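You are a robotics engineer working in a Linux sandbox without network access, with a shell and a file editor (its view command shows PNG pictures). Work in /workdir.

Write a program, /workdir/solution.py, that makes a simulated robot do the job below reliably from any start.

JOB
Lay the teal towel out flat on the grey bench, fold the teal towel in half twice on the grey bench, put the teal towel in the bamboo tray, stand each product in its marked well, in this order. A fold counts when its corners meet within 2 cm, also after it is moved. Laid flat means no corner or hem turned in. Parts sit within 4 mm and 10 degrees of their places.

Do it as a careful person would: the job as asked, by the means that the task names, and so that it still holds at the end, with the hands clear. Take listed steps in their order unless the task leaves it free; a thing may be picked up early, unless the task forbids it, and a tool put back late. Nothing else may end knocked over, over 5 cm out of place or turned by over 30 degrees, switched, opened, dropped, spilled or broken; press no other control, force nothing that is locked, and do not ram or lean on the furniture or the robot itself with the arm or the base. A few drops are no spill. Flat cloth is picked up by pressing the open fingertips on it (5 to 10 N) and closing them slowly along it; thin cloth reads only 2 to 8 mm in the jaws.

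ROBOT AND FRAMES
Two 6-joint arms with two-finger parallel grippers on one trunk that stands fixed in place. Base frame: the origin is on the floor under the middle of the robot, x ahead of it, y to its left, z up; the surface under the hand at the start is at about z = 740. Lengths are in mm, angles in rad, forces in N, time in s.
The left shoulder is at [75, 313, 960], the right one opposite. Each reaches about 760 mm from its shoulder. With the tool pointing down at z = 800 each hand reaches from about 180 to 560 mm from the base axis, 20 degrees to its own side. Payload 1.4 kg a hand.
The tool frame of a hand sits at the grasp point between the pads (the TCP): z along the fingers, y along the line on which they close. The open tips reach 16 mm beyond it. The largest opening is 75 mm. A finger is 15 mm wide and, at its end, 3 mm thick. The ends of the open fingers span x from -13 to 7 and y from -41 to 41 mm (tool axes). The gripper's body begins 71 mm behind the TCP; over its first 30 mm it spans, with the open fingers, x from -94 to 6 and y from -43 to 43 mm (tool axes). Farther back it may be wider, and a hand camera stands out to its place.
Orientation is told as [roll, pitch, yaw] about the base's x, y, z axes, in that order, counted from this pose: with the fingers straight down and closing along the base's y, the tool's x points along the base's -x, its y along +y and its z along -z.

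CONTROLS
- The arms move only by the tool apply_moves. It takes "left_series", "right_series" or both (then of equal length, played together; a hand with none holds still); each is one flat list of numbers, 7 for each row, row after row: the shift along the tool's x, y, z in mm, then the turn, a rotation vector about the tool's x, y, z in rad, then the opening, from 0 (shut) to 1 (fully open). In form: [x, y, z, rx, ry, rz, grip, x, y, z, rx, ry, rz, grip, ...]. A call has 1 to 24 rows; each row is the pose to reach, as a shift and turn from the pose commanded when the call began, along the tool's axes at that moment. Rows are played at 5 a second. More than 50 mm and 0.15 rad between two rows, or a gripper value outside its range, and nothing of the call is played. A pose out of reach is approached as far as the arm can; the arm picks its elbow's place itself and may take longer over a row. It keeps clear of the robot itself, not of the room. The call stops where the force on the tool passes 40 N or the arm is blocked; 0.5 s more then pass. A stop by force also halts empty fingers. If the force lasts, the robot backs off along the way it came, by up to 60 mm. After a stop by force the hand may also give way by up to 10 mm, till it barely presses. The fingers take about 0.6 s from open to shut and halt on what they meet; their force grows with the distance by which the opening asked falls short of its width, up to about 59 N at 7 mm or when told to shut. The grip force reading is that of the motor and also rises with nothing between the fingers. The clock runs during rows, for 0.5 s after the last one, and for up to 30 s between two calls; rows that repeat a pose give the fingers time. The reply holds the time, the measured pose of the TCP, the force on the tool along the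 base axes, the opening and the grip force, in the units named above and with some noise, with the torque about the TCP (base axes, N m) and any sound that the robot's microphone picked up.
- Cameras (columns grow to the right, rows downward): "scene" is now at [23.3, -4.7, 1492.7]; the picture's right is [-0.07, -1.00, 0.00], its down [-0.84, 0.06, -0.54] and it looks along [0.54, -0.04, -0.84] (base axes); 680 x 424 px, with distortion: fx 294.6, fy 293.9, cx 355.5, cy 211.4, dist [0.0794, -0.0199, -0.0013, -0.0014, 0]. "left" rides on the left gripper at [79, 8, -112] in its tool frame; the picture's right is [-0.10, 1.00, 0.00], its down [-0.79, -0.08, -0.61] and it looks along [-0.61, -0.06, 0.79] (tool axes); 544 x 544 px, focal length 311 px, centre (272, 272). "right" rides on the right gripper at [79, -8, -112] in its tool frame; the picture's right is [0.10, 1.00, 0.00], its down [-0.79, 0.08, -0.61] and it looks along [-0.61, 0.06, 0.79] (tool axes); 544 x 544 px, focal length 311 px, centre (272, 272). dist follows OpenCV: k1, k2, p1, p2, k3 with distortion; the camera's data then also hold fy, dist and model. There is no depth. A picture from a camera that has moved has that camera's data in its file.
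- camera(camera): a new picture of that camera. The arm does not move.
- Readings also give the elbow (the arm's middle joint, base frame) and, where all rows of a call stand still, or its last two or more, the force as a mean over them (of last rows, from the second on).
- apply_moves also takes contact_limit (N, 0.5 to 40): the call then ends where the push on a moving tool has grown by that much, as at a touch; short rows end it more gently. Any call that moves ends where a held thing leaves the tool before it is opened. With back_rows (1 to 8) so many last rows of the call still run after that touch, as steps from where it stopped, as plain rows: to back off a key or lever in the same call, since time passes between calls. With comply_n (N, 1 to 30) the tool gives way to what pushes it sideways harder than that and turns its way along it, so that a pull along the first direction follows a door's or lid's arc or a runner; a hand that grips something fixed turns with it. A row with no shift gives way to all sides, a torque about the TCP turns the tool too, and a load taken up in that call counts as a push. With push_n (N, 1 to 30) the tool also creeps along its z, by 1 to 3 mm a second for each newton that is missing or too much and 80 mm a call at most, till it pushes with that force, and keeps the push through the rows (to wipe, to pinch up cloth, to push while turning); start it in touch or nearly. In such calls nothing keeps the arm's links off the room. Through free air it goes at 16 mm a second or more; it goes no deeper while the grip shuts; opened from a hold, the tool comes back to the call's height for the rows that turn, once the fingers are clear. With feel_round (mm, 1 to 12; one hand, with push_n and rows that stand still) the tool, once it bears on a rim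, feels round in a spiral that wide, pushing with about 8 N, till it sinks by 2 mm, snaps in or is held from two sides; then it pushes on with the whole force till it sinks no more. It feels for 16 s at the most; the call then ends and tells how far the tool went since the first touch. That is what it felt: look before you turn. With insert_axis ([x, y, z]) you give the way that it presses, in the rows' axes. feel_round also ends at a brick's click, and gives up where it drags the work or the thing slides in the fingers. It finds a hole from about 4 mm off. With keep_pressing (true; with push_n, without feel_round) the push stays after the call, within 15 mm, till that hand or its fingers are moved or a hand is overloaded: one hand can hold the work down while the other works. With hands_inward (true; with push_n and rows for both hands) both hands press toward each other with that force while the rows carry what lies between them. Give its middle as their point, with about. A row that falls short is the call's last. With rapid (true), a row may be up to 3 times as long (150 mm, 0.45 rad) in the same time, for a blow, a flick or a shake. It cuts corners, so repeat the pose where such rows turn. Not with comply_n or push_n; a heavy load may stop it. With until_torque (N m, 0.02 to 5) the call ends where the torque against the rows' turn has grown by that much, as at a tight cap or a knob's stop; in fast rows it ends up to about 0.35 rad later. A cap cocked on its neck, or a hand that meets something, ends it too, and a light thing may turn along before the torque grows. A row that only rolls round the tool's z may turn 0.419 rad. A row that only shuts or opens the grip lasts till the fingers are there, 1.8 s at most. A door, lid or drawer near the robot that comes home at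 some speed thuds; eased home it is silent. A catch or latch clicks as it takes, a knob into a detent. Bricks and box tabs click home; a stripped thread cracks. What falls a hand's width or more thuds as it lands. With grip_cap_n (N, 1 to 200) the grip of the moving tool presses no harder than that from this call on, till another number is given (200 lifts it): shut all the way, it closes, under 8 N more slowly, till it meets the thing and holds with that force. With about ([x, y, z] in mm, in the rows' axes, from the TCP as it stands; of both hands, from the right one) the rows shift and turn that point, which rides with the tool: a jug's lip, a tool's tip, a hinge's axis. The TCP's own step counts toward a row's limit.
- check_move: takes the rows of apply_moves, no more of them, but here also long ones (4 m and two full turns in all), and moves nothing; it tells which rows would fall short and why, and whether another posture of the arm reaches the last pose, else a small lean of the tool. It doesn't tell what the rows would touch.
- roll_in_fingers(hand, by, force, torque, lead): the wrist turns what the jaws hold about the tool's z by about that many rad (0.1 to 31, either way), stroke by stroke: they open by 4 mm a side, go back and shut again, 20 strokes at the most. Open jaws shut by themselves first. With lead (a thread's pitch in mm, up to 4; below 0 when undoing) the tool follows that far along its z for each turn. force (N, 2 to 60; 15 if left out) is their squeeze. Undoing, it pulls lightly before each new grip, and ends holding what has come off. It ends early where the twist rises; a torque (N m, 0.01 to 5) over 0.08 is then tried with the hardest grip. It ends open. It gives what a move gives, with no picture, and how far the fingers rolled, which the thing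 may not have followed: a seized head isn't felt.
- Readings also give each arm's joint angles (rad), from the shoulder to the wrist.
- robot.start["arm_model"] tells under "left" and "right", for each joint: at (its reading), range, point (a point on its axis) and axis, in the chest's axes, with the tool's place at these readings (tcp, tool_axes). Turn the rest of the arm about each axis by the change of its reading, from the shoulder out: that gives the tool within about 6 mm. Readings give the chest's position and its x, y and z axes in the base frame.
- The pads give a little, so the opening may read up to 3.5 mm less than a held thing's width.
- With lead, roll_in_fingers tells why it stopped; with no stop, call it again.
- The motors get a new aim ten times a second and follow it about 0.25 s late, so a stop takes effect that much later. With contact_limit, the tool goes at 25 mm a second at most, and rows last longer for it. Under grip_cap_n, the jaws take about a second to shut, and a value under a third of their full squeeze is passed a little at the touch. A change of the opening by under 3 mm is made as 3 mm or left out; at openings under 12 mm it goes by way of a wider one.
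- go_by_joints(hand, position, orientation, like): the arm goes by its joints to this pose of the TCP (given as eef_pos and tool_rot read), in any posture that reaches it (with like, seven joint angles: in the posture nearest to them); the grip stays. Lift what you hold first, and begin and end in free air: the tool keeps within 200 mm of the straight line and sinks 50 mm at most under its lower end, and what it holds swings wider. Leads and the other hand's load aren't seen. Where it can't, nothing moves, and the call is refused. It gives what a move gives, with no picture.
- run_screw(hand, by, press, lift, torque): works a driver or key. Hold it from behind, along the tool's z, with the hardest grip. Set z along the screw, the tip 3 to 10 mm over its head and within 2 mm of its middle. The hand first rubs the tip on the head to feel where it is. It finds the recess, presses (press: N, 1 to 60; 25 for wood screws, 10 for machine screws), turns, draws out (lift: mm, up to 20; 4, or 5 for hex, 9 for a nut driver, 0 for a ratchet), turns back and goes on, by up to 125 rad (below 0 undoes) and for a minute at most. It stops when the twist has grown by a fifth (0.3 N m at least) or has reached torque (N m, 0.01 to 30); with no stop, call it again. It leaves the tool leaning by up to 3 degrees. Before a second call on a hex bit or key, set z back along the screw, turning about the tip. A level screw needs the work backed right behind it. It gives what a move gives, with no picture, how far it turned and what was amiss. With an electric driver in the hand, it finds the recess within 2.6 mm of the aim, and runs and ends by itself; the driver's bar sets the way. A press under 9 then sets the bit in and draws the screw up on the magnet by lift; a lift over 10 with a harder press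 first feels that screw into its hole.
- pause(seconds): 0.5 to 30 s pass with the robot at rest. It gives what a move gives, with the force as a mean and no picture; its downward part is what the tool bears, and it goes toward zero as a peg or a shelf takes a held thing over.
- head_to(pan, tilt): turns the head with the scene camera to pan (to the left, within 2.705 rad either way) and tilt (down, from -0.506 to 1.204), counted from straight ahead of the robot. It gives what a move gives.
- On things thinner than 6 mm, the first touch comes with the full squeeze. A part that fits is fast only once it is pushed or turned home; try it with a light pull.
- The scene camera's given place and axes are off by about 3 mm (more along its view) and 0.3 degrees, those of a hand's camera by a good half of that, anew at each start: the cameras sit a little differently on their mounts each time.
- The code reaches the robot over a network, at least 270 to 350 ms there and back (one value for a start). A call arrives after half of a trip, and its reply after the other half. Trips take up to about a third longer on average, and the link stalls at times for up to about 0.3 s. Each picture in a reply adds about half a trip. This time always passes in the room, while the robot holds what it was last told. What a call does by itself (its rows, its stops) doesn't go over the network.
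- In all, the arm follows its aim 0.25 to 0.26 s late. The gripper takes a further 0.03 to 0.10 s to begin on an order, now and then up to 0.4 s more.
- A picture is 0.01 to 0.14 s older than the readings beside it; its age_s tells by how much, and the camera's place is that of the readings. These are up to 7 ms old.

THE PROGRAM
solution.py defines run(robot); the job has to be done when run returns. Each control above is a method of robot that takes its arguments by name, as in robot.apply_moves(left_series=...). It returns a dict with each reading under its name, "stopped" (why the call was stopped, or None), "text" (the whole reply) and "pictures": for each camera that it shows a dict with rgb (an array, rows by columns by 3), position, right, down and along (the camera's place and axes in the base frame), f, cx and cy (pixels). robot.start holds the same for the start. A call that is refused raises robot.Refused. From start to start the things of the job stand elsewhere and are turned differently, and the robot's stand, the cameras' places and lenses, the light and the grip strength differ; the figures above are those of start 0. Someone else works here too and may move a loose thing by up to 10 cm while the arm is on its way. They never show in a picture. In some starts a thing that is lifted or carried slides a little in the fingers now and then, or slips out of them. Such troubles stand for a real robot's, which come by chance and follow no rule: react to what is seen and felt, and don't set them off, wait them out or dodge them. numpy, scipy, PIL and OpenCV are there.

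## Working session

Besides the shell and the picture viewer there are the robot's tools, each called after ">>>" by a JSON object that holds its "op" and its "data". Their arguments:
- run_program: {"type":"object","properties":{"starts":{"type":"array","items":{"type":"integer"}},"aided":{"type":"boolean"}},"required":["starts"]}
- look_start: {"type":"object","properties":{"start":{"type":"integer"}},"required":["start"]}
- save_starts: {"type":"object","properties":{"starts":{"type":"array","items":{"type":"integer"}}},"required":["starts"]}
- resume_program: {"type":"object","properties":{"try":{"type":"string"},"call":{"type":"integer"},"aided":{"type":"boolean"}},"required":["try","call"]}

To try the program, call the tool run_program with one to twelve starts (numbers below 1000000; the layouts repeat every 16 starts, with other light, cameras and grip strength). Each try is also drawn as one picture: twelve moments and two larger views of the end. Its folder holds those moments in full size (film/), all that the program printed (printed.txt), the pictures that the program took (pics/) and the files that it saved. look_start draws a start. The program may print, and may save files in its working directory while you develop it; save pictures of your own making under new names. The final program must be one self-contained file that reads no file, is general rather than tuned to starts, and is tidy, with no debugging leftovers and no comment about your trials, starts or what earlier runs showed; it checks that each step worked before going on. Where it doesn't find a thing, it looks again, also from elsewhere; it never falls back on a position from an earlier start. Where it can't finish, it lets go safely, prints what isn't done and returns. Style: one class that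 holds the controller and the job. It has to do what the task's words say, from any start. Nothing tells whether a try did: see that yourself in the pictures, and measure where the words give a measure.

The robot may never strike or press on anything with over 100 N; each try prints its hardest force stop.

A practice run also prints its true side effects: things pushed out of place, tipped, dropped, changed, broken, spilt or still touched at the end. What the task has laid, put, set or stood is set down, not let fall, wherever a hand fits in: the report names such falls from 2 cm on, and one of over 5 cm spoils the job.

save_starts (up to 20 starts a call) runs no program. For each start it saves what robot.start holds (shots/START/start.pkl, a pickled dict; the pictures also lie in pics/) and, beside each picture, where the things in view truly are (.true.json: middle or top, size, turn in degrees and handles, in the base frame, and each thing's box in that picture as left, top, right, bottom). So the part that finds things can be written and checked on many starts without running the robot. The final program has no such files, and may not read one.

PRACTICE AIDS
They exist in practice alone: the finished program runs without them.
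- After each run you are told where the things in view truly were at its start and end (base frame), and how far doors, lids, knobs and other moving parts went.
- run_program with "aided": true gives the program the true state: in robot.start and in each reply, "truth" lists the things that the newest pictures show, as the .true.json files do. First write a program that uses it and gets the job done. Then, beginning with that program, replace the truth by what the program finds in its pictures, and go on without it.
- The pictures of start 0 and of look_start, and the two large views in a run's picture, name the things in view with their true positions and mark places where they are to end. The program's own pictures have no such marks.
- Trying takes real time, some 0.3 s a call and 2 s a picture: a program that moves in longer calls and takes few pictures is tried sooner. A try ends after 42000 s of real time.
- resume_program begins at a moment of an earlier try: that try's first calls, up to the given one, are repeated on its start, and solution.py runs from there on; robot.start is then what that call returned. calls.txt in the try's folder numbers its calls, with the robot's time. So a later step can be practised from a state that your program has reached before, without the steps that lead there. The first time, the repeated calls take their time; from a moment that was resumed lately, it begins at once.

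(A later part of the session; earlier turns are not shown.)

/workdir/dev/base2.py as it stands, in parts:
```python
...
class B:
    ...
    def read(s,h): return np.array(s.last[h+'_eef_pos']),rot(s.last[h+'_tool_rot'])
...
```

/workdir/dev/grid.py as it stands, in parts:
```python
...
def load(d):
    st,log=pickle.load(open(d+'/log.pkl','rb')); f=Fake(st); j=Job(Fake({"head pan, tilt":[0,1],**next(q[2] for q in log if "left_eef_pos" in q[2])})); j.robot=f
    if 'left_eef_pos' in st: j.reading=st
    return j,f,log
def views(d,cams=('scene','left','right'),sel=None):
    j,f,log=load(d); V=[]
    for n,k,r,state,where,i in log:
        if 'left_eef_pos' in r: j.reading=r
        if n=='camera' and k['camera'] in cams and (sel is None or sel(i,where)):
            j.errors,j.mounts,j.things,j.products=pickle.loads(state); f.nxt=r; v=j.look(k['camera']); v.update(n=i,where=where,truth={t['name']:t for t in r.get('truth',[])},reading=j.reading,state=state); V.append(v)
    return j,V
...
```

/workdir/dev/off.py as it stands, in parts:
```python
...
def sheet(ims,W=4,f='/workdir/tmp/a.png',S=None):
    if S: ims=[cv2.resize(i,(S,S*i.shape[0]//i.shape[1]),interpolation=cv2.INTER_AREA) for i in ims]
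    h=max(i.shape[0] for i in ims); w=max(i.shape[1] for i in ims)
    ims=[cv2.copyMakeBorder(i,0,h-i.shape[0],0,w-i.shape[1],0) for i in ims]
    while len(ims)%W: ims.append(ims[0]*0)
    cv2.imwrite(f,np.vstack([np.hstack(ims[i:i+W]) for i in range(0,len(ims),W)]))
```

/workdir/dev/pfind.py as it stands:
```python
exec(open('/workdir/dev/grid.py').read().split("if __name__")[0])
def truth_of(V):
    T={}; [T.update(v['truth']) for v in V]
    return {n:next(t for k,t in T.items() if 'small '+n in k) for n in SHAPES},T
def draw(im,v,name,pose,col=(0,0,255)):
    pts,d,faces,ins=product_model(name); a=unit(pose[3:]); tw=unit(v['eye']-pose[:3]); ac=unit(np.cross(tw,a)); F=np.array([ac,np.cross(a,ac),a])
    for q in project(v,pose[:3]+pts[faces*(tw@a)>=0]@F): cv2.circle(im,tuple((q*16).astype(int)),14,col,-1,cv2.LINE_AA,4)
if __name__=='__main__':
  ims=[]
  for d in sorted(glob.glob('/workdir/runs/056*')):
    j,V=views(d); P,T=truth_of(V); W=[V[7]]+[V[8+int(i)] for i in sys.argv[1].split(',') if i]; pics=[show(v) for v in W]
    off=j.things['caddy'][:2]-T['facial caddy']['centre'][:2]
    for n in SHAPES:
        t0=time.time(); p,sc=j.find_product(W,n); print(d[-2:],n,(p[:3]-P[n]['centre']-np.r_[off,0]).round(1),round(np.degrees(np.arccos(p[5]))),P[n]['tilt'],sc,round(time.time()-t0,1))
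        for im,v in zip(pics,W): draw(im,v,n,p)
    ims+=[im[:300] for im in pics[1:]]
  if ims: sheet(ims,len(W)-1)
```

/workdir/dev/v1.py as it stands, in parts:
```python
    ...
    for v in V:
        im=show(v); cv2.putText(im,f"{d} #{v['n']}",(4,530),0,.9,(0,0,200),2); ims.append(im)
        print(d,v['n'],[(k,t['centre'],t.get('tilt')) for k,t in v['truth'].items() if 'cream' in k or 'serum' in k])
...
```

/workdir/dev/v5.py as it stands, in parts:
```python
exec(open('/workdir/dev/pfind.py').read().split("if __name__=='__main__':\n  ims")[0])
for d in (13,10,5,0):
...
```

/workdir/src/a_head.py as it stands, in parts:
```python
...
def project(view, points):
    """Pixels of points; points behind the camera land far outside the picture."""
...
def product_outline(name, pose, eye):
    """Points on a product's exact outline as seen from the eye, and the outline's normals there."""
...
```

>>> {"op": "run_program", "data": {"starts": [0,1,2,3,7,8,10,11,12,13,14,15], "aided": true}}

```text
start 0: the program ran to its end; ended at 384 s after 174 calls; force stops 0; side effects: none; picture: runs/059_start0/film.png
truly, at the start (base frame, mm): teal towel middle [404.0, 1.0, 758.0], its own corners [[280.0, -23.0, 743.0], [403.0, -98.0, 743.0], [526.0, -28.0, 743.0], [370.0, 110.0, 743.0]], 35% lying open; grey bench top [600.0, -55.0, 740.0], turned -90.0 degrees; facial tray top [399.0, -414.0, 745.0], turned -112.0 degrees; facial caddy middle [657.0, 210.0, 750.0], turned 38.0 degrees; small cleanser bottle middle [473.0, 266.0, 792.0], turned -85.0 degrees; small toner bottle middle [478.0, 198.0, 788.0], turned -85.0 degrees; small serum bottle middle [467.0, 334.0, 781.0], turned -85.0 degrees; small mask jar middle [410.0, 193.0, 769.0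], turned -85.0 degrees; small cream jar middle [399.0, 328.0, 768.0], turned -85.0 degrees; small eye gel vial middle [405.0, 261.0, 776.0], turned -85.0 degrees; goods board middle [439.0, 263.0, 744.0], turned -85.0 degrees; bamboo tray middle [399.0, -414.0, 751.0], turned -112.0 degrees
truly, at the end (base frame, mm): teal towel middle [404.0, 1.0, 758.0], its own corners [[280.0, -23.0, 743.0], [403.0, -98.0, 743.0], [526.0, -28.0, 743.0], [370.0, 110.0, 743.0]], 35% lying open; grey bench top [600.0, -55.0, 740.0], turned -90.0 degrees; facial tray top [399.0, -414.0, 745.0], turned -112.0 degrees; facial caddy middle [657.0, 210.0, 750.0], turned 38.0 degrees; small cleanser bottle middle [584.0, 200.0, 790.0], turned -90.0 degrees; small toner bottle middle [636.0, 240.0, 786.0], turned -119.0 degrees; small serum bottle middle [685.0, 278.0, 779.0], turned -71.0 degrees; small mask jar middle [623.0, 152.0, 767.0], turned -83.0 degrees; small cream jar middle [672.0, 189.0, 766.0], turned -80.0 degrees; small eye gel vial middle [724.0, 230.0, 774.0], turned -86.0 degrees; bamboo tray middle [399.0, -414.0, 751.0], turned -112.0 degrees; goods board middle [439.0, 263.0, 744.0], turned -85.0 degrees
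cr 1|ey 1|se 1|to 1|ma 1|cl 0 False [-110.   67.  -12.] 0|cl 1|END 383

start 1: the program ran to its end; ended at 325 s after 156 calls; force stops 0; side effects: none; picture: runs/059_start1/film.png
truly, at the start (base frame, mm): teal towel middle [404.0, 1.0, 758.0], its own corners [[280.0, -23.0, 743.0], [403.0, -98.0, 743.0], [526.0, -28.0, 743.0], [370.0, 110.0, 743.0]], 35% lying open; grey bench top [600.0, -55.0, 740.0], turned -90.0 degrees; facial tray top [405.0, -368.0, 745.0], turned -71.0 degrees; facial caddy middle [634.0, 233.0, 750.0], turned 106.0 degrees; small cleanser bottle middle [462.0, 247.0, 792.0], turned -90.0 degrees; small toner bottle middle [463.0, 179.0, 788.0], turned -90.0 degrees; small serum bottle middle [461.0, 315.0, 781.0], turned -90.0 degrees; small mask jar middle [395.0, 178.0, 769.0], turned -90.0 degrees; small cream jar middle [393.0, 314.0, 768.0], turned -90.0 degrees; small eye gel vial middle [394.0, 246.0, 776.0], turned -90.0 degrees; goods board middle [428.0, 247.0, 744.0], turned -90.0 degrees; bamboo tray middle [405.0, -368.0, 751.0], turned -71.0 degrees
truly, at the end (base frame, mm): teal towel middle [404.0, 1.0, 758.0], its own corners [[280.0, -23.0, 743.0], [403.0, -98.0, 743.0], [526.0, -28.0, 743.0], [370.0, 110.0, 743.0]], 35% lying open; grey bench top [600.0, -55.0, 740.0], turned -90.0 degrees; facial tray top [405.0, -368.0, 745.0], turned -71.0 degrees; facial caddy middle [634.0, 233.0, 750.0], turned 106.0 degrees; small cleanser bottle middle [615.0, 160.0, 790.0], turned -76.0 degrees; small toner bottle middle [598.0, 223.0, 786.0], turned -161.0 degrees; small serum bottle middle [581.0, 283.0, 779.0], turned -94.0 degrees; small mask jar middle [676.0, 179.0, 767.0], turned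 -81.0 degrees; small cream jar middle [658.0, 239.0, 766.0], turned -141.0 degrees; small eye gel vial middle [640.0, 302.0, 774.0], turned -81.0 degrees; bamboo tray middle [405.0, -368.0, 751.0], turned -71.0 degrees; goods board middle [428.0, 247.0, 744.0], turned -90.0 degrees
ma 1|cr 1|ey 1|cl 1|se 1|to 1|END 325

start 2: the program ran to its end; ended at 318 s after 148 calls; force stops 0; side effects: none; picture: runs/059_start2/film.png
truly, at the start (base frame, mm): teal towel middle [404.0, 1.0, 758.0], its own corners [[280.0, -23.0, 743.0], [403.0, -98.0, 743.0], [526.0, -28.0, 743.0], [370.0, 110.0, 743.0]], 35% lying open; grey bench top [600.0, -55.0, 740.0], turned -90.0 degrees; facial tray top [349.0, -353.0, 745.0], turned -75.0 degrees; facial caddy middle [654.0, 155.0, 750.0], turned 75.0 degrees; small cleanser bottle middle [466.0, 233.0, 792.0], turned -92.0 degrees; small toner bottle middle [464.0, 165.0, 788.0], turned -92.0 degrees; small serum bottle middle [467.0, 301.0, 781.0], turned -92.0 degrees; small mask jar middle [396.0, 167.0, 769.0], turned -92.0 degrees; small cream jar middle [400.0, 303.0, 768.0], turned -92.0 degrees; small eye gel vial middle [398.0, 235.0, 776.0], turned -92.0 degrees; goods board middle [432.0, 234.0, 744.0], turned -92.0 degrees; bamboo tray middle [349.0, -353.0, 751.0], turned -75.0 degrees
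truly, at the end (base frame, mm): teal towel middle [404.0, 1.0, 758.0], its own corners [[280.0, -23.0, 743.0], [403.0, -98.0, 743.0], [526.0, -28.0, 743.0], [370.0, 110.0, 743.0]], 35% lying open; grey bench top [600.0, -55.0, 740.0], turned -90.0 degrees; facial tray top [349.0, -353.0, 745.0], turned -75.0 degrees; facial caddy middle [654.0, 155.0, 750.0], turned 75.0 degrees; small cleanser bottle middle [601.0, 102.0, 790.0], turned -62.0 degrees; small toner bottle middle [619.0, 165.0, 786.0], turned -147.0 degrees; small serum bottle middle [635.0, 226.0, 779.0], turned -18.0 degrees; small mask jar middle [661.0, 86.0, 767.0], turned -70.0 degrees; small cream jar middle [678.0, 149.0, 766.0], turned -86.0 degrees; small eye gel vial middle [696.0, 211.0, 774.0], turned -89.0 degrees; bamboo tray middle [349.0, -353.0, 751.0], turned -75.0 degrees; goods board middle [432.0, 234.0, 744.0], turned -92.0 degrees
ey 1|cr 1|ma 1|se 1|to 1|cl 1|END 317

start 3: the program ran to its end; ended at 313 s after 150 calls; force stops 0; side effects: none; picture: runs/059_start3/film.png
truly, at the start (base frame, mm): teal towel middle [404.0, 1.0, 758.0], its own corners [[280.0, -23.0, 743.0], [403.0, -98.0, 743.0], [526.0, -28.0, 743.0], [370.0, 110.0, 743.0]], 35% lying open; grey bench top [600.0, -55.0, 740.0], turned -90.0 degrees; facial tray top [434.0, -433.0, 745.0], turned -121.0 degrees; facial caddy middle [641.0, 126.0, 750.0], turned -130.0 degrees; small cleanser bottle middle [475.0, 276.0, 792.0], turned -84.0 degrees; small toner bottle middle [482.0, 208.0, 788.0], turned -84.0 degrees; small serum bottle middle [467.0, 343.0, 781.0], turned -84.0 degrees; small mask jar middle [415.0, 201.0, 769.0], turned -84.0 degrees; small cream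 jar middle [399.0, 336.0, 768.0], turned -84.0 degrees; small eye gel vial middle [407.0, 268.0, 776.0], turned -84.0 degrees; goods board middle [441.0, 272.0, 744.0], turned -84.0 degrees
truly, at the end (base frame, mm): teal towel middle [404.0, 1.0, 758.0], its own corners [[280.0, -23.0, 743.0], [403.0, -98.0, 743.0], [526.0, -28.0, 743.0], [370.0, 110.0, 743.0]], 35% lying open; grey bench top [600.0, -55.0, 740.0], turned -90.0 degrees; facial tray top [434.0, -433.0, 745.0], turned -121.0 degrees; facial caddy middle [641.0, 126.0, 750.0], turned -130.0 degrees; small cleanser bottle middle [709.0, 150.0, 790.0], turned -93.0 degrees; small toner bottle middle [671.0, 101.0, 786.0], turned -89.0 degrees; small serum bottle middle [629.0, 51.0, 779.0], turned -94.0 degrees; small mask jar middle [664.0, 190.0, 767.0], turned -78.0 degrees; small cream jar middle [622.0, 140.0, 766.0], turned -66.0 degrees; small eye gel vial middle [582.0, 91.0, 774.0], turned -101.0 degrees; bamboo tray middle [434.0, -433.0, 751.0], turned -121.0 degrees; goods board middle [441.0, 272.0, 744.0], turned -84.0 degrees
ma 1|cl 1|cr 1|to 1|se 1|ey 1|END 312

start 7: the program ran to its end; ended at 307 s after 146 calls; force stops 0; side effects: none; picture: runs/059_start7/film.png
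truly, at the start (base frame, mm): teal towel middle [404.0, 1.0, 758.0], its own corners [[280.0, -23.0, 743.0], [403.0, -98.0, 743.0], [526.0, -28.0, 743.0], [370.0, 110.0, 743.0]], 35% lying open; grey bench top [600.0, -55.0, 740.0], turned -90.0 degrees; facial tray top [343.0, -437.0, 745.0], turned -107.0 degrees; facial caddy middle [676.0, 226.0, 750.0], turned -130.0 degrees; small cleanser bottle middle [477.0, 212.0, 792.0], turned -97.0 degrees; small toner bottle middle [470.0, 144.0, 788.0], turned -97.0 degrees; small serum bottle middle [494.0, 355.0, 773.0], turned -131.0 degrees; small mask jar middle [402.0, 152.0, 769.0], turned -97.0 degrees; small cream jar middle [418.0, 287.0, 768.0], turned -97.0 degrees; small eye gel vial middle [410.0, 219.0, 776.0], turned -97.0 degrees; goods board middle [444.0, 216.0, 744.0], turned -97.0 degrees
truly, at the end (base frame, mm): teal towel middle [404.0, 1.0, 758.0], its own corners [[280.0, -23.0, 743.0], [403.0, -98.0, 743.0], [526.0, -28.0, 743.0], [370.0, 110.0, 743.0]], 35% lying open; grey bench top [600.0, -55.0, 740.0], turned -90.0 degrees; facial tray top [343.0, -437.0, 745.0], turned -107.0 degrees; facial caddy middle [676.0, 226.0, 750.0], turned -129.0 degrees; small cleanser bottle middle [747.0, 253.0, 790.0], turned -88.0 degrees; small toner bottle middle [707.0, 203.0, 786.0], turned -125.0 degrees; small serum bottle middle [666.0, 154.0, 779.0], turned -151.0 degrees; small mask jar middle [699.0, 292.0, 767.0], turned -95.0 degrees; small cream jar middle [658.0, 240.0, 766.0], turned -80.0 degrees; small eye gel vial middle [618.0, 193.0, 774.0], turned -134.0 degrees; bamboo tray middle [343.0, -437.0, 751.0], turned -107.0 degrees; goods board middle [444.0, 216.0, 744.0],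 turned -97.0 degrees
ma 1|cl 1|cr 1|se 1|to 1|ey 1|END 306

start 8: the program ran to its end; ended at 302 s after 142 calls; force stops 0; side effects: none; picture: runs/059_start8/film.png
truly, at the start (base frame, mm): teal towel middle [404.0, 1.0, 758.0], its own corners [[280.0, -23.0, 743.0], [403.0, -98.0, 743.0], [526.0, -28.0, 743.0], [370.0, 110.0, 743.0]], 35% lying open; grey bench top [600.0, -55.0, 740.0], turned -90.0 degrees; facial tray top [355.0, -404.0, 745.0], turned -66.0 degrees; facial caddy middle [671.0, 267.0, 750.0], turned -167.0 degrees; small cleanser bottle middle [465.0, 250.0, 792.0], turned -95.0 degrees; small toner bottle middle [458.0, 182.0, 788.0], turned -95.0 degrees; small serum bottle middle [471.0, 318.0, 781.0], turned -95.0 degrees; small mask jar middle [391.0, 189.0, 769.0], turned -95.0 degrees; small cream jar middle [403.0, 324.0, 768.0], turned -95.0 degrees; small eye gel vial middle [397.0, 256.0, 776.0], turned -95.0 degrees; goods board middle [431.0, 253.0, 744.0], turned -95.0 degrees; bamboo tray middle [355.0, -404.0, 751.0], turned -66.0 degrees
truly, at the end (base frame, mm): teal towel middle [404.0, 1.0, 758.0], its own corners [[280.0, -23.0, 743.0], [403.0, -98.0, 743.0], [526.0, -28.0, 743.0], [370.0, 110.0, 743.0]], 35% lying open; grey bench top [600.0, -55.0, 740.0], turned -90.0 degrees; facial tray top [355.0, -404.0, 745.0], turned -66.0 degrees; facial caddy middle [671.0, 267.0, 750.0], turned -167.0 degrees; small cleanser bottle middle [742.0, 245.0, 790.0], turned -91.0 degrees; small toner bottle middle [679.0, 231.0, 786.0], turned -125.0 degrees; small serum bottle middle [618.0, 215.0, 779.0], turned -87.0 degrees; small mask jar middle [729.0, 303.0, 767.0], turned -115.0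 degrees; small cream jar middle [667.0, 290.0, 766.0], turned -100.0 degrees; small eye gel vial middle [604.0, 277.0, 774.0], turned -89.0 degrees; bamboo tray middle [355.0, -404.0, 751.0], turned -66.0 degrees; goods board middle [431.0, 253.0, 744.0], turned -95.0 degrees
ma 1|cr 1|cl 1|to 1|ey 1|se 1|END 301

start 10: the program ran to its end; ended at 580 s after 246 calls; force stops 0; side effects: none; picture: runs/059_start10/film.png
truly, at the start (base frame, mm): teal towel middle [404.0, 1.0, 758.0], its own corners [[280.0, -23.0, 743.0], [403.0, -98.0, 743.0], [526.0, -28.0, 743.0], [370.0, 110.0, 743.0]], 35% lying open; grey bench top [600.0, -55.0, 740.0], turned -90.0 degrees; facial tray top [419.0, -454.0, 745.0], turned -70.0 degrees; facial caddy middle [663.0, 120.0, 750.0], turned -77.0 degrees; small cleanser bottle middle [473.0, 244.0, 792.0], turned -85.0 degrees; small toner bottle middle [478.0, 176.0, 788.0], turned -85.0 degrees; small serum bottle middle [452.0, 385.0, 752.0], turned -176.0 degrees; small mask jar middle [411.0, 170.0, 769.0], turned -85.0 degrees; small cream jar middle [399.0, 306.0, 768.0], turned -85.0 degrees; small eye gel vial middle [405.0, 238.0, 776.0], turned -85.0 degrees; goods board middle [439.0, 241.0, 744.0], turned -85.0 degrees; bamboo tray middle [419.0, -454.0, 751.0], turned -70.0 degrees
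truly, at the end (base frame, mm): teal towel middle [404.0, 1.0, 758.0], its own corners [[280.0, -23.0, 743.0], [403.0, -98.0, 743.0], [526.0, -28.0, 743.0], [370.0, 110.0, 743.0]], 35% lying open; grey bench top [600.0, -55.0, 740.0], turned -90.0 degrees; facial tray top [419.0, -454.0, 745.0], turned -70.0 degrees; facial caddy middle [663.0, 121.0, 750.0], turned -77.0 degrees; small cleanser bottle middle [991.0, 333.0, 756.0], turned -150.0 degrees; small toner bottle middle [701.0, 130.0, 786.0], turned -142.0 degrees; small serum bottle middle [716.0, 67.0, 779.0], turned 31.0 degrees; small mask jar middle [627.0, 178.0, 767.0], turned -136.0 degrees; small cream jar middle [639.0, 114.0, 766.0], turned -104.0 degrees; small eye gel vial middle [656.0, 52.0, 774.0], turned -98.0 degrees; goods board middle [439.0, 241.0, 744.0], turned -85.0 degrees; bamboo tray middle [419.0, -454.0, 751.0], turned -70.0 degrees
se 1|to 1|ey 1|cr 1|ma 1|cl 2 True [298. 137. -48.] 90|EXC Unfinished('not in its well: cleanser')

start 11: the program ran to its end; ended at 683 s after 301 calls; force stops 0; side effects: none; picture: runs/059_start11/film.png
truly, at the start (base frame, mm): teal towel middle [404.0, 1.0, 758.0], its own corners [[280.0, -23.0, 743.0], [403.0, -98.0, 743.0], [526.0, -28.0, 743.0], [370.0, 110.0, 743.0]], 35% lying open; grey bench top [600.0, -55.0, 740.0], turned -90.0 degrees; facial tray top [324.0, -349.0, 745.0], turned -85.0 degrees; facial caddy middle [637.0, 149.0, 750.0], turned 8.0 degrees; small cleanser bottle middle [469.0, 241.0, 792.0], turned -84.0 degrees; small toner bottle middle [476.0, 174.0, 788.0], turned -84.0 degrees; small serum bottle middle [453.0, 383.0, 752.0], turned -172.0 degrees; small mask jar middle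 [408.0, 167.0, 769.0], turned -84.0 degrees; small cream jar middle [394.0, 302.0, 768.0], turned -84.0 degrees; small eye gel vial middle [401.0, 234.0, 776.0], turned -84.0 degrees; bamboo tray middle [324.0, -349.0, 751.0], turned -85.0 degrees; goods board middle [435.0, 238.0, 744.0], turned -84.0 degrees
truly, at the end (base frame, mm): teal towel middle [397.0, -4.0, 754.0], its own corners [[266.0, -51.0, 744.0], [401.0, -113.0, 743.0], [536.0, -4.0, 743.0], [355.0, 122.0, 743.0]], 42% lying open; grey bench top [600.0, -55.0, 740.0], turned -90.0 degrees; facial tray top [324.0, -349.0, 745.0], turned -85.0 degrees; facial caddy middle [633.0, 151.0, 750.0], turned 4.0 degrees; small cleanser bottle middle [469.0, 241.0, 792.0], turned -84.0 degrees; small toner bottle middle [631.0, 191.0, 786.0], turned -122.0 degrees; small serum bottle middle [696.0, 193.0, 779.0], turned -6.0 degrees; small mask jar middle [389.0, -4.0, 767.0], turned -91.0 degrees; small cream jar middle [636.0, 127.0, 766.0], turned -81.0 degrees; small eye gel vial middle [699.0, 133.0, 774.0], turned -136.0 degrees; goods board middle [435.0, 238.0, 744.0], turned -84.0 degrees; bamboo tray middle [324.0, -349.0, 751.0], turned -85.0 degrees
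ey 1|cr 0 False [-226.  117.  -12.] 0|se 1|cr 1|ma 8 False [-180. -122.   -4.] 25|ma 0 False [-176. -121.  -14.] 81|ma 1 False [-182. -127.  -14.] 81|to 1|EXC RuntimeError('long')

start 12: the program ran to its end; ended at 300 s after 142 calls; force stops 0; side effects: none; picture: runs/059_start12/film.png
truly, at the start (base frame, mm): teal towel middle [404.0, -49.0, 758.0], its own corners [[280.0, -73.0, 743.0], [403.0, -148.0, 743.0], [526.0, -78.0, 743.0], [370.0, 60.0, 743.0]], 35% lying open; grey bench top [600.0, -105.0, 740.0], turned -90.0 degrees; facial tray top [448.0, -420.0, 745.0], turned -120.0 degrees; facial caddy middle [647.0, 178.0, 750.0], turned 140.0 degrees; small cleanser bottle middle [469.0, 192.0, 792.0], turned -101.0 degrees; small toner bottle middle [456.0, 125.0, 788.0], turned -101.0 degrees; small serum bottle middle [482.0, 258.0, 781.0], turned -101.0 degrees; small mask jar middle [390.0, 137.0, 769.0], turned -101.0 degrees; small cream jar middle [415.0, 271.0, 768.0], turned -101.0 degrees; small eye gel vial middle [402.0, 204.0, 776.0], turned -101.0 degrees; goods board middle [436.0, 198.0, 744.0], turned -101.0 degrees; bamboo tray middle [448.0, -420.0, 751.0], turned -120.0 degrees
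truly, at the end (base frame, mm): teal towel middle [404.0, -49.0, 758.0], its own corners [[280.0, -73.0, 743.0], [403.0, -148.0, 743.0], [526.0, -78.0, 743.0], [370.0, 60.0, 743.0]], 35% lying open; grey bench top [600.0, -105.0, 740.0], turned -90.0 degrees; facial tray top [448.0, -420.0, 745.0], turned -120.0 degrees; facial caddy middle [646.0, 178.0, 750.0], turned 141.0 degrees; small cleanser bottle middle [673.0, 107.0, 790.0], turned -83.0 degrees; small toner bottle middle [624.0, 148.0, 786.0], turned -113.0 degrees; small serum bottle middle [573.0, 188.0, 779.0], turned -127.0 degrees; small mask jar middle [712.0, 157.0, 767.0], turned -106.0 degrees; small cream jar middle [663.0, 196.0, 766.0], turned -105.0 degrees; small eye gel vial middle [614.0, 237.0, 774.0], turned -130.0 degrees; bamboo tray middle [448.0, -420.0, 751.0], turned -120.0 degrees; goods board middle [436.0, 198.0, 744.0], turned -101.0 degrees
ma 1|cl 1|cr 1|ey 1|se 1|to 1|END 299

start 13: the program ran to its end; ended at 673 s after 243 calls; force stops 0; side effects: none; picture: runs/059_start13/film.png
truly, at the start (base frame, mm): teal towel middle [404.0, 101.0, 758.0], its own corners [[280.0, 77.0, 743.0], [403.0, 2.0, 743.0], [526.0, 72.0, 743.0], [370.0, 210.0, 743.0]], 35% lying open; grey bench top [600.0, 45.0, 740.0], turned -90.0 degrees; facial tray top [360.0, -261.0, 745.0], turned -110.0 degrees; facial caddy middle [668.0, 263.0, 750.0], turned 71.0 degrees; small cleanser bottle middle [466.0, 339.0, 792.0], turned -94.0 degrees; small toner bottle middle [461.0, 271.0, 788.0], turned -94.0 degrees; small serum bottle middle [471.0, 407.0, 781.0], turned -94.0 degrees; small mask jar middle [393.0, 276.0, 769.0], turned -94.0 degrees; small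 cream jar middle [373.0, 459.0, 764.0], turned 179.0 degrees; small eye gel vial middle [398.0, 344.0, 776.0], turned -94.0 degrees; bamboo tray middle [360.0, -261.0, 751.0], turned -110.0 degrees; goods board middle [432.0, 341.0, 744.0], turned -94.0 degrees
truly, at the end (base frame, mm): teal towel middle [402.0, 102.0, 756.0], its own corners [[277.0, 75.0, 743.0], [403.0, 2.0, 743.0], [528.0, 74.0, 743.0], [363.0, 214.0, 743.0]], 36% lying open; grey bench top [600.0, 45.0, 740.0], turned -90.0 degrees; facial tray top [360.0, -261.0, 745.0], turned -110.0 degrees; facial caddy middle [668.0, 263.0, 750.0], turned 71.0 degrees; small cleanser bottle middle [477.0, 333.0, 792.0], turned -100.0 degrees; small toner bottle middle [466.0, 266.0, 788.0], turned -100.0 degrees; small serum bottle middle [489.0, 400.0, 781.0], turned -100.0 degrees; small mask jar middle [670.0, 194.0, 767.0], turned -106.0 degrees; small cream jar middle [376.0, 116.0, 765.0], turned 108.0 degrees; small eye gel vial middle [712.0, 315.0, 774.0], turned -81.0 degrees; goods board middle [444.0, 339.0, 744.0], turned -100.0 degrees; bamboo tray middle [360.0, -261.0, 751.0], turned -110.0 degrees
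ey 1|cr 0 False [-310.  202.  -22.] 90|se 0 False [-164.   64.  -12.] 0|ma 1|cr 0 False [-315. -139.  -15.] 80|cr 0 False [-315. -139.  -15.] 80|cr 0 False [-315. -139.  -15.] 80|cr 0 False [-315. -139.  -15.] 80|cr 0 False [-315. -139.  -15.] 80|cr 0 False [-315. -139.  -15.] 80|EXC RuntimeError('long')

start 14: the program ran to its end; ended at 297 s after 135 calls; force stops 0; side effects: none; picture: runs/059_start14/film.png
truly, at the start (base frame, mm): teal towel middle [404.0, 1.0, 758.0], its own corners [[280.0, -23.0, 743.0], [403.0, -98.0, 743.0], [526.0, -28.0, 743.0], [370.0, 110.0, 743.0]], 35% lying open; grey bench top [600.0, -55.0, 740.0], turned -90.0 degrees; facial tray top [448.0, -450.0, 745.0], turned -80.0 degrees; facial caddy middle [658.0, 205.0, 750.0], turned 89.0 degrees; small cleanser bottle middle [487.0, 266.0, 792.0], turned -91.0 degrees; small toner bottle middle [486.0, 198.0, 788.0], turned -91.0 degrees; small serum bottle middle [488.0, 334.0, 781.0], turned -91.0 degrees; small mask jar middle [418.0, 199.0, 769.0], turned -91.0 degrees; small cream jar middle [420.0, 335.0, 768.0], turned -91.0 degrees; small eye gel vial middle [419.0, 267.0, 776.0], turned -91.0 degrees; goods board middle [453.0, 267.0, 744.0], turned -91.0 degrees
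truly, at the end (base frame, mm): teal towel middle [404.0, 1.0, 758.0], its own corners [[280.0, -23.0, 743.0], [403.0, -98.0, 743.0], [526.0, -28.0, 743.0], [370.0, 110.0, 743.0]], 35% lying open; grey bench top [600.0, -55.0, 740.0], turned -90.0 degrees; facial tray top [448.0, -450.0, 745.0], turned -80.0 degrees; facial caddy middle [658.0, 205.0, 750.0], turned 89.0 degrees; small cleanser bottle middle [620.0, 141.0, 790.0], turned -63.0 degrees; small toner bottle middle [621.0, 206.0, 786.0], turned 33.0 degrees; small serum bottle middle [623.0, 270.0, 779.0], turned -18.0 degrees; small mask jar middle [681.0, 141.0, 767.0], turned -90.0 degrees; small cream jar middle [682.0, 203.0, 766.0], turned -125.0 degrees; small eye gel vial middle [685.0, 269.0, 774.0], turned -88.0 degrees; bamboo tray middle [448.0, -450.0, 751.0], turned -80.0 degrees; goods board middle [453.0, 267.0, 744.0], turned -91.0 degrees
ma 1|cr 1|ey 1|se 1|to 1|cl 1|END 296

start 15: the program ran to its end; ended at 315 s after 146 calls; force stops 0; side effects: none; picture: runs/059_start15/film.png
truly, at the start (base frame, mm): teal towel middle [404.0, 1.0, 758.0], its own corners [[280.0, -23.0, 743.0], [403.0, -98.0, 743.0], [526.0, -28.0, 743.0], [370.0, 110.0, 743.0]], 35% lying open; grey bench top [600.0, -55.0, 740.0], turned -90.0 degrees; facial tray top [351.0, -432.0, 745.0], turned -81.0 degrees; facial caddy middle [666.0, 119.0, 750.0], turned 67.0 degrees; small cleanser bottle middle [485.0, 246.0, 792.0], turned -91.0 degrees; small toner bottle middle [484.0, 178.0, 788.0], turned -91.0 degrees; small serum bottle middle [486.0, 314.0, 781.0], turned -91.0 degrees; small mask jar middle [416.0, 179.0, 769.0], turned -91.0 degrees; small cream jar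 middle [418.0, 315.0, 768.0], turned -91.0 degrees; small eye gel vial middle [417.0, 247.0, 776.0], turned -91.0 degrees; goods board middle [451.0, 247.0, 744.0], turned -91.0 degrees; bamboo tray middle [351.0, -432.0, 751.0], turned -81.0 degrees
truly, at the end (base frame, mm): teal towel middle [404.0, 1.0, 758.0], its own corners [[280.0, -23.0, 743.0], [403.0, -98.0, 743.0], [526.0, -28.0, 743.0], [370.0, 110.0, 743.0]], 35% lying open; grey bench top [600.0, -55.0, 740.0], turned -90.0 degrees; facial tray top [351.0, -432.0, 745.0], turned -81.0 degrees; facial caddy middle [666.0, 119.0, 750.0], turned 67.0 degrees; small cleanser bottle middle [607.0, 73.0, 790.0], turned -65.0 degrees; small toner bottle middle [632.0, 133.0, 786.0], turned -150.0 degrees; small serum bottle middle [655.0, 193.0, 779.0], turned -64.0 degrees; small mask jar middle [664.0, 49.0, 767.0], turned -94.0 degrees; small cream jar middle [688.0, 108.0, 766.0], turned -91.0 degrees; small eye gel vial middle [713.0, 167.0, 774.0], turned -93.0 degrees; bamboo tray middle [351.0, -432.0, 751.0], turned -81.0 degrees; goods board middle [451.0, 246.0, 744.0], turned -91.0 degrees
ey 1|cr 1|se 1|ma 1|to 1|cl 1|END 314
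```

```bash
cd /workdir && f(){ sed 's/shift\/lower\///; s/\/stand_products//; s/\/_run_code//; s/ tips//' | grep -v "cam left" | cut -c1-170; }; sed -n '/PLAN cleanser/,/done cleanser/p' runs/059_start10/out.txt | f | sed -n '1,44p'
```

```text
PLAN cleanser 12.644559668372375 0 50
124 253.0 carry/travel/pick l [482.6 244.  853.7] err [ 1.5 -0.   3.2] [ 0.2 -0.3 -0.4] F [0.2, -0.6, 1.9] gap 51.8
SIGHT cleanser [-0.8 -1.   1.1  0.   0.   0. ] 0.54
126 254.6 pick l [481.2 243.4 849.8] err [1.  0.3 2.1] [ 0.3 -0.1 -0.2] F [0.1, -0.2, 2.3] gap 51.8
127 256.8 lower/pick l [480.  243.4 796.6] err [0.7 0.5 2. ] [ 0.3 -0.  -0.2] F [-1.7, 1.7, -1.2] gap 51.8
SIGHT cleanser [ 0.4 -0.9 -1.8  0.   0.   0. ] 0.54
129 260.1 pick l [479.  243.8 794.7] err [-0.3  0.9  0.2] [ 0.1 -0.  -0. ] F [-0.2, -0.1, 0.4] gap 30.1
130 262.4 shift/pick l [473.6 244.7 847.8] err [-5.4  1.8 -6.5] [ 0.3  1.  -0.1] F [0.1, 0.6, -2.6] gap 30.1
131 265.8 carry/travel/place l [689.5 187.7 853.8] err [-0.8  0.   1.3] [-0.2  0.4  0. ] F [0.9, 0.0, 0.7] gap 30.1
HELD [-1.3 -0.2  6.8  0.   0.  -0. ] 0.4
NOTE cleanser foot [ 4.6 -5.8 42.8] true [ 0.1 -2.  47. ] ERR [ 4.8 -3.3 -4.2] tilt 0.8 1 held [ 8.1 -0.2 17. ] 0.97 [-0.   0.  -0.5] [-0.3  0.  -0. ] [657.9 123.7 283.2]
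133 268.2 lower/approach/place l [683.1 193.1 828.3] err [-2.6 -0.3 -1.4] [-0.1  0.6  0.2] F [4.9, -1.0, -0.9] gap 30.1
HELD [ 0.8  0.1 -2.   0.  -0.  -0. ] 0.5
NOTE cleanser foot [-3.2  0.3 17.7] true [-6.9  3.  20. ] ERR [ 4.2 -2.3 -2.3] tilt 0.8 1 held [ 8.5 -0.1 16. ] 0.69 [ 0.  -0.  -0.5] [-0.2 -0.1 -0. ] [658.2 123.8 283.1]
135 270.4 lower/approach/place l [687.3 193.4 816.6] err [-1.6  0.2  1.7] [-0.1  0.5  0.1] F [0.3, -0.1, -0.8] gap 30.1
136 272.2 lower/approach/place l [687.  193.2 812.6] err [-0.7  0.6  0.7] [-0.1  0.3  0.2] F [-1.1, 0.1, -0.7] gap 30.1
137 274.2 lower/approach/place l [686.9 192.5 814. ] err [0.2 0.3 1.1] [-0.1  0.2  0.2] F [-0.9, 0.0, 0.0] gap 30.1
138 276.0 lower/approach/place l [684.9 193.2 812.1] err [-0.8  0.7 -0.4] [-0.1  0.5  0.1] F [1.1, 0.0, -0.1] gap 30.1
139 277.9 lower/approach/place l [685.9 194.1 815.2] err [-1.   1.9  1.3] [-0.1  0.3  0.2] F [3.8, 0.1, 0.6] gap 30.1
PLUNGE [-3.9  4.   8. ] 1
140 280.4 shift/place l [690.8 193.1 807.1] err [ 3.7  1.  12.8] [-0.3 -1.2  0.1] F [4.7, -0.7, 1.5] gap 30.1
DEPTH 3.9743259806151627
141 283.4 carry/travel/place l [684.8 194.7 857.1] err [-1.   2.4  1.6] [0.  0.1 0.1] F [9.5, -0.4, 0.0] gap 30.1
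HELD [ 0.4 -1.7  3.6  0.   0.  -0. ] 0.49
NOTE cleanser foot [ 0.8  0.5 44.1] true [-4.9  5.  49. ] ERR [ 6.  -4.  -4.9] tilt 0.7 1 held [ 9.  -1.9 19.6] 0.93 [ 0. -0.  0.] [-0.2  0.1  0. ] [657.2 122.5 283. ]
143 285.9 lower/approach/place l [682.3 193.4 830.8] err [-2.6  1.7 -0.5] [0.1 0.4 0.1] F [-7.3, 1.4, -0.3] gap 30.1
HELD [ 7.6  1.2  4.9 -0.  -0.   0. ] 0.42
NOTE cleanser foot [-2.6  1.6  8.8] true [-6.9  5.  24. ] ERR [  4.7  -3.4 -15.2] tilt 0.6 1 held [16.5 -0.6 24.5] 0.69 [ 0.  -0.  -0.3] [-0.2 -0.  -0. ] [657.5 122.1 283
145 288.5 lower/approach/place l [685.6 191.6 826.8] err [-2.   1.5  1.2] [ 0.1  0.4 -0.1] F [-0.4, 0.3, 0.0] gap 30.1
146 290.4 lower/approach/place l [685.9 191.1 825.8] err [-0.9  0.8  1.9] [ 0.   0.1 -0.1] F [0.5, 0.1, -0.2] gap 30.1
147 292.2 lower/approach/place l [682.6 192.  820.7] err [-2.8  0.9 -2.3] [ 0.1  0.6 -0. ] F [2.0, -0.7, 0.2] gap 30.1
148 294.3 lower/approach/place l [686.  192.  829.5] err [-2.   1.2  2.1] [ 0.1  0.3 -0.1] F [1.3, -0.5, 1.7] gap 30.1
149 296.1 lower/approach/place l [685.7 190.9 826. ] err [-1.1  0.3  3. ] [ 0.1  0.  -0.1] F [-0.6, 0.4, 0.2] gap 30.1
PLUNGE [-3.9  4.  19. ] 1
150 298.5 shift/place l [686.3 191.4 807.1] err [-0.4  0.7  4.1] [0.1 0.  0. ] F [-0.6, 1.1, 0.7] gap 30.1
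DEPTH 15.031638461748116
151 299.7 set_opening/place l [686.4 191.4 807.1] err [-0.3  0.7  4.1] [ 0. -0. -0.] F [-3.4, 0.5, 1.0] gap 50.0
152 301.8 shift l [684.4 190.4 865.7] err [-2.3 -0.3 -7.2] [ 0.1  0.6 -0.1] F [1.1, 0.4, -0.1] gap 50.0
==== MARK done cleanser 152 301.8 522
PLAN cleanser -99.0 -180 -130
163 338.4 carry/travel/park l [258.  469.7 943.9] err [-2.1 -0.4 -0.1] [ 0.4 -0.2  0.2] F [-1.2, -0.8, -1.1] gap 74.9
164 cam scene look/overlook/survey
165 343.5 carry/travel/view_from l [650.7 130.1 898.5] err [1.5 2.  3.4] [-0.2 -0.6  0.4] F [8.2, -3.8, 0.8] gap 74.9
167 347.0 carry/travel/view_from l [621.8 145.4 936.1] err [ 1.2 -0.4 -7.8] [ 0.7  0.4 -0.3] F [2.0, -0.7, -0.8] gap 74.9
```

```bash
cd /workdir && f(){ sed 's/shift\/lower\///; s/\/stand_products//; s/\/_run_code//; s/ tips//' | grep -v "cam left" | cut -c1-190; }; sed -n '/PLAN mask/,/done mask/p' runs/059_start11/out.txt | f | grep -E "PLAN|NOTE|DEPTH|PLUNGE|shift/place|>>|SIGHT" | sed -n '1,22p'; echo; sed -n '/PLAN cream/,/done cream/p' runs/059_start13/out.txt | f | sed -n '1,26p'
```

```text
PLAN mask 13.749831525270803 20 30
SIGHT mask [ 1.3 -1.8 -0.6  0.   0.   0. ] 0.57
SIGHT mask [0.3 0.6 0.5 0.  0.  0. ] 0.58
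NOTE mask foot [-1.9 -1.7 44.5] true [ 0.1 -2.4 43. ] ERR [-1.9  0.7  1.5] tilt 0.2 3 held [ 3.2 -0.   6.9] 0.97 [ 0.   0.  -1.8] [ 0.  -0.1  0. ] [638.  154.2   8.5]
NOTE mask foot [ 0.1 -0.2 21.2] true [ 2.1 -0.4 19. ] ERR [-1.9  0.2  2.2] tilt 0.1 3 held [ 3.3 -0.2  7.1] 0.94 [-0. -0. -2.] [ 0.1 -0.1 -0. ] [638.  154.    8.5]
PLUNGE [ 1.1 -0.4  1. ] 3
113 258.2 shift/place l [590.  120.4 776.4] err [ 3.5 -1.6 18.2] [-0.2 -1.   0.2] F [-9.4, 2.6, 7.6] gap 40.3
DEPTH 0.8791047606275697
NOTE mask foot [-1.   2.3 45.2] true [ 0.1  2.6 44. ] ERR [-1.  -0.4  1.2] tilt 0.3 3 held [ 3.5 -0.1  7.2] 0.95 [ 0.   0.  -1.6] [ 0.1 -0.1  0. ] [637.3 152.8   8.3]
NOTE mask foot [ 0.5  1.3 20.6] true [ 2.1  1.6 19. ] ERR [-1.6 -0.4  1.6] tilt 0.4 4 held [ 3.3 -0.   7.1] 0.93 [-0.  -0.  -2.2] [ 0.1 -0.2 -0. ] [637.7 152.1   8.2]
PLUNGE [ 2.1 -0.4  1. ] 3
119 268.8 shift/place l [590.3 118.  776.6] err [ 4.   0.3 19.3] [ 0.  -1.   0.1] F [-2.9, 1.8, 5.6] gap 40.3
DEPTH 0.7199556668304012
NOTE mask foot [ 1.3  0.5 48. ] true [ 3.1 -0.4 46. ] ERR [-1.8  0.8  2. ] tilt 0.4 4 held [ 3.6 -0.   7. ] 0.94 [ 0.   0.  -1.5] [ 0.1 -0.1  0. ] [637.5 153.    8.4]
NOTE mask foot [-0.3  0.6 18.2] true [ 2.1  0.6 17. ] ERR [-2.2 -0.2  1.2] tilt 0.7 4 held [ 3.6 -0.   6.9] 0.91 [-0. -0. -2.] [ 0.2 -0.1 -0. ] [637.8 152.9   8.4]
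PLUNGE [ 4.1 -1.4  1. ] 4
127 283.1 shift/place l [592.1 119.5 776.4] err [ 4.4 -0.5 20.5] [-0.1 -1.2 -0.1] F [-1.5, 0.9, 8.1] gap 40.3
DEPTH 0.7112740169034169
NOTE mask foot [-0.4  2.1 51.2] true [ 0.1  1.6 45. ] ERR [-0.5  0.3  6.2] tilt 0.4 7 held [ 1.  -0.2  3.2] 0.95 [ 0.   0.  -1.6] [ 0.1 -0.1  0. ] [637.5 153.1   8.4]
NOTE mask foot [-0.8  1.3 19.2] true [ 0.1  1.6 13. ] ERR [-0.8 -0.5  6.2] tilt 0.4 7 held [ 1.1 -0.2  3.3] 0.93 [-0.  -0.  -2.2] [ 0.2 -0.2 -0. ] [637.6 151.6   8.2]
PLUNGE [-0.9 -0.4 -4. ] 7
133 294.0 shift/place l [583.5 118.9 767.3] err [ 0.2  2.1 14.7] [ 0.1  0.2 -0.2] F [1.4, -0.8, 5.0] gap 40.3

PLAN cream 9.006618595635334 -100 40
49 117.4 carry/travel/pick l [378.6 470.3 799.5] err [2.2 2.4 5.9] [ 0.7 -0.6  0.1] F [-0.9, 1.2, 2.0] gap 53.8
SIGHT cream [-0.4 -8.   2.7  0.1  0.7  0.1] 0.54
51 119.6 pick l [373.2 463.7 795.8] err [-2.8 -0.5  1.4] [24.4 -2.4  5. ] F [-3.2, -5.5, 2.4] gap 54.0
     >> ['left hand out of reach, approached as far as the arm can: row 3 (row 3: joint 6 at its end (1 is at the shoulder); short by 2.0 mm and 0.087 rad)']
52 121.4 lower/pick l [377.3 464.3 764.8] err [ 1.4  0.  -0.8] [-0.  -0.1 -0.3] F [-0.8, -0.4, 0.5] gap 53.8
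SIGHT cream [ 0.3  0.6  0.6  0.   0.  -0. ] 0.23
54 124.1 shift l [376.6 463.4 829.5] err [ 0.7 -0.9 -6.1] [-0.1 -0.1 -0.2] F [-0.2, -0.3, -1.6] gap 53.8
==== MARK done cream 54 124.1 234
PLAN cream 10.764800783984459 -180 -50
114 283.7 carry/travel/pick l [362.3 455.2 799.8] err [-11.   -3.    7.7] [-0.3  1.4 -0.3] F [-2.1, 0.0, 1.3] gap 54.7
SIGHT cream [-3.4  7.3 -2.5 -0.   0.1 -0. ] 0.61
116 285.3 pick l [356.8 460.4 791.1] err [-13.2  -5.1   5.5] [-0.7  1.4 -0.1] F [-1.9, -1.8, 1.6] gap 54.7
117 287.4 lower/pick l [370.8 467.2 749. ] err [-12.4  -3.5   7.2] [-0.5  1.  -0.2] F [-0.2, -0.5, 0.9] gap 54.7
118 289.2 lower/pick l [369.9 465.2 748.2] err [-12.5  -3.8   8.1] [-0.5  0.9 -0.3] F [-1.6, -0.2, 3.1] gap 54.7
SIGHT cream [ 0.3  0.  -2.1 -0.   0.  -0. ] 0.58
120 292.1 pick l [369.3 465.1 747.5] err [-13.1  -4.    7.4] [-0.3  0.9 -0.3] F [-0.4, -0.1, 1.3] gap 34.6
121 294.3 shift/pick l [367.7 463.1 801.5] err [-14.6  -5.8   1.5] [-0.7  1.6 -0.2] F [0.1, 0.6, -1.8] gap 34.6
122 300.2 carry/travel/place l [679.  263.6 896.4] err [-10.4  -3.2   0.8] [-0.8  1.2 -0.1] F [6.3, -3.4, 0.2] gap 34.6
123 301.9 carry/travel/place l [677.2 262.1 828.1] err [-12.3  -4.7   0.1] [-0.5  1.2 -0.3] F [11.4, -6.1, -3.0] gap 34.6
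HELD [ 3.8  0.1  0.4 -0.1 -0.  -0.1] 0.4
125 305.6 carry/travel/place l [678.2 256.7 825.8] err [-11.8  -5.8   1.6] [-0.3  1.5 -0.5] F [-0.7, -0.1, 0.3] gap 34.6
HELD [ 5.2  1.3  3.9 -0.3 -0.  -0.2] 0.44
127 312.7 carry/travel/set_down l [365.8 133.4 829.8] err [-13.1  -2.9   6.3] [-0.4  1.3 -0.2] F [-4.4, 0.9, 1.5] gap 34.6
128 313.8 carry/travel/set_down l [365.6 133.  830.2] err [-13.4  -3.4   6.7] [-0.3  1.2 -0.3] F [-1.5, 0.3, 0.6] gap 34.6
129 315.4 shift/set_down/place l [367.3 132.2 827. ] err [-11.7  -4.2   9.6] [-0.5  0.9 -0.3] F [-1.5, 0.2, 0.7] gap 34.6
```

```bash
cd /workdir && cat > dev/v6.py <<'E'
exec(open('/workdir/dev/pfind.py').read().split("if __name__=='__main__':\n  ims")[0])
def outl(im,v,name,pose,col):
    for q in project(v,product_outline(name,pose,v['eye'])[0]): cv2.circle(im,tuple((q*16).astype(int)),10,col,-1,cv2.LINE_AA,4)
ims=[]
for d,name,N in ((10,'cleanser',(128,132,144)),(11,'mask',None),(13,'cream',(50,53,124))):
    L=open(f'/workdir/runs/059_start{d}/out.txt').read().split('\n')
    if N is None:
        N=[int(L[i-1].split()[0]) for i,l in enumerate(L) if l.startswith('SIGHT '+name)][1:2]+[int(L[i-2].split()[0]) for i,l in enumerate(L) if l.startswith('NOTE '+name)][0:7:6]
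    j,V=views(f'/workdir/runs/059_start{d}',('left',),lambda i,w:i in N)
    st,log=pickle.load(open(f'/workdir/runs/059_start{d}/log.pkl','rb'))
    for v in V:
        g=pickle.loads(next(q[3] for q in log if q[5]==v['n']+1))[3][name]; im=(np.sqrt(v['rgb'][...,::-1].clip(0))*200).clip(0,255).astype('u1'); outl(im,v,name,g,(0,255,0))
        cv2.putText(im,f"{d} #{v['n']}",(84,25),0,.7,(0,0,200),2); ims.append(im[:400,80:480])
sheet(ims,3,S=480)
E
python3 dev/v6.py
```

```text
(no output)
```

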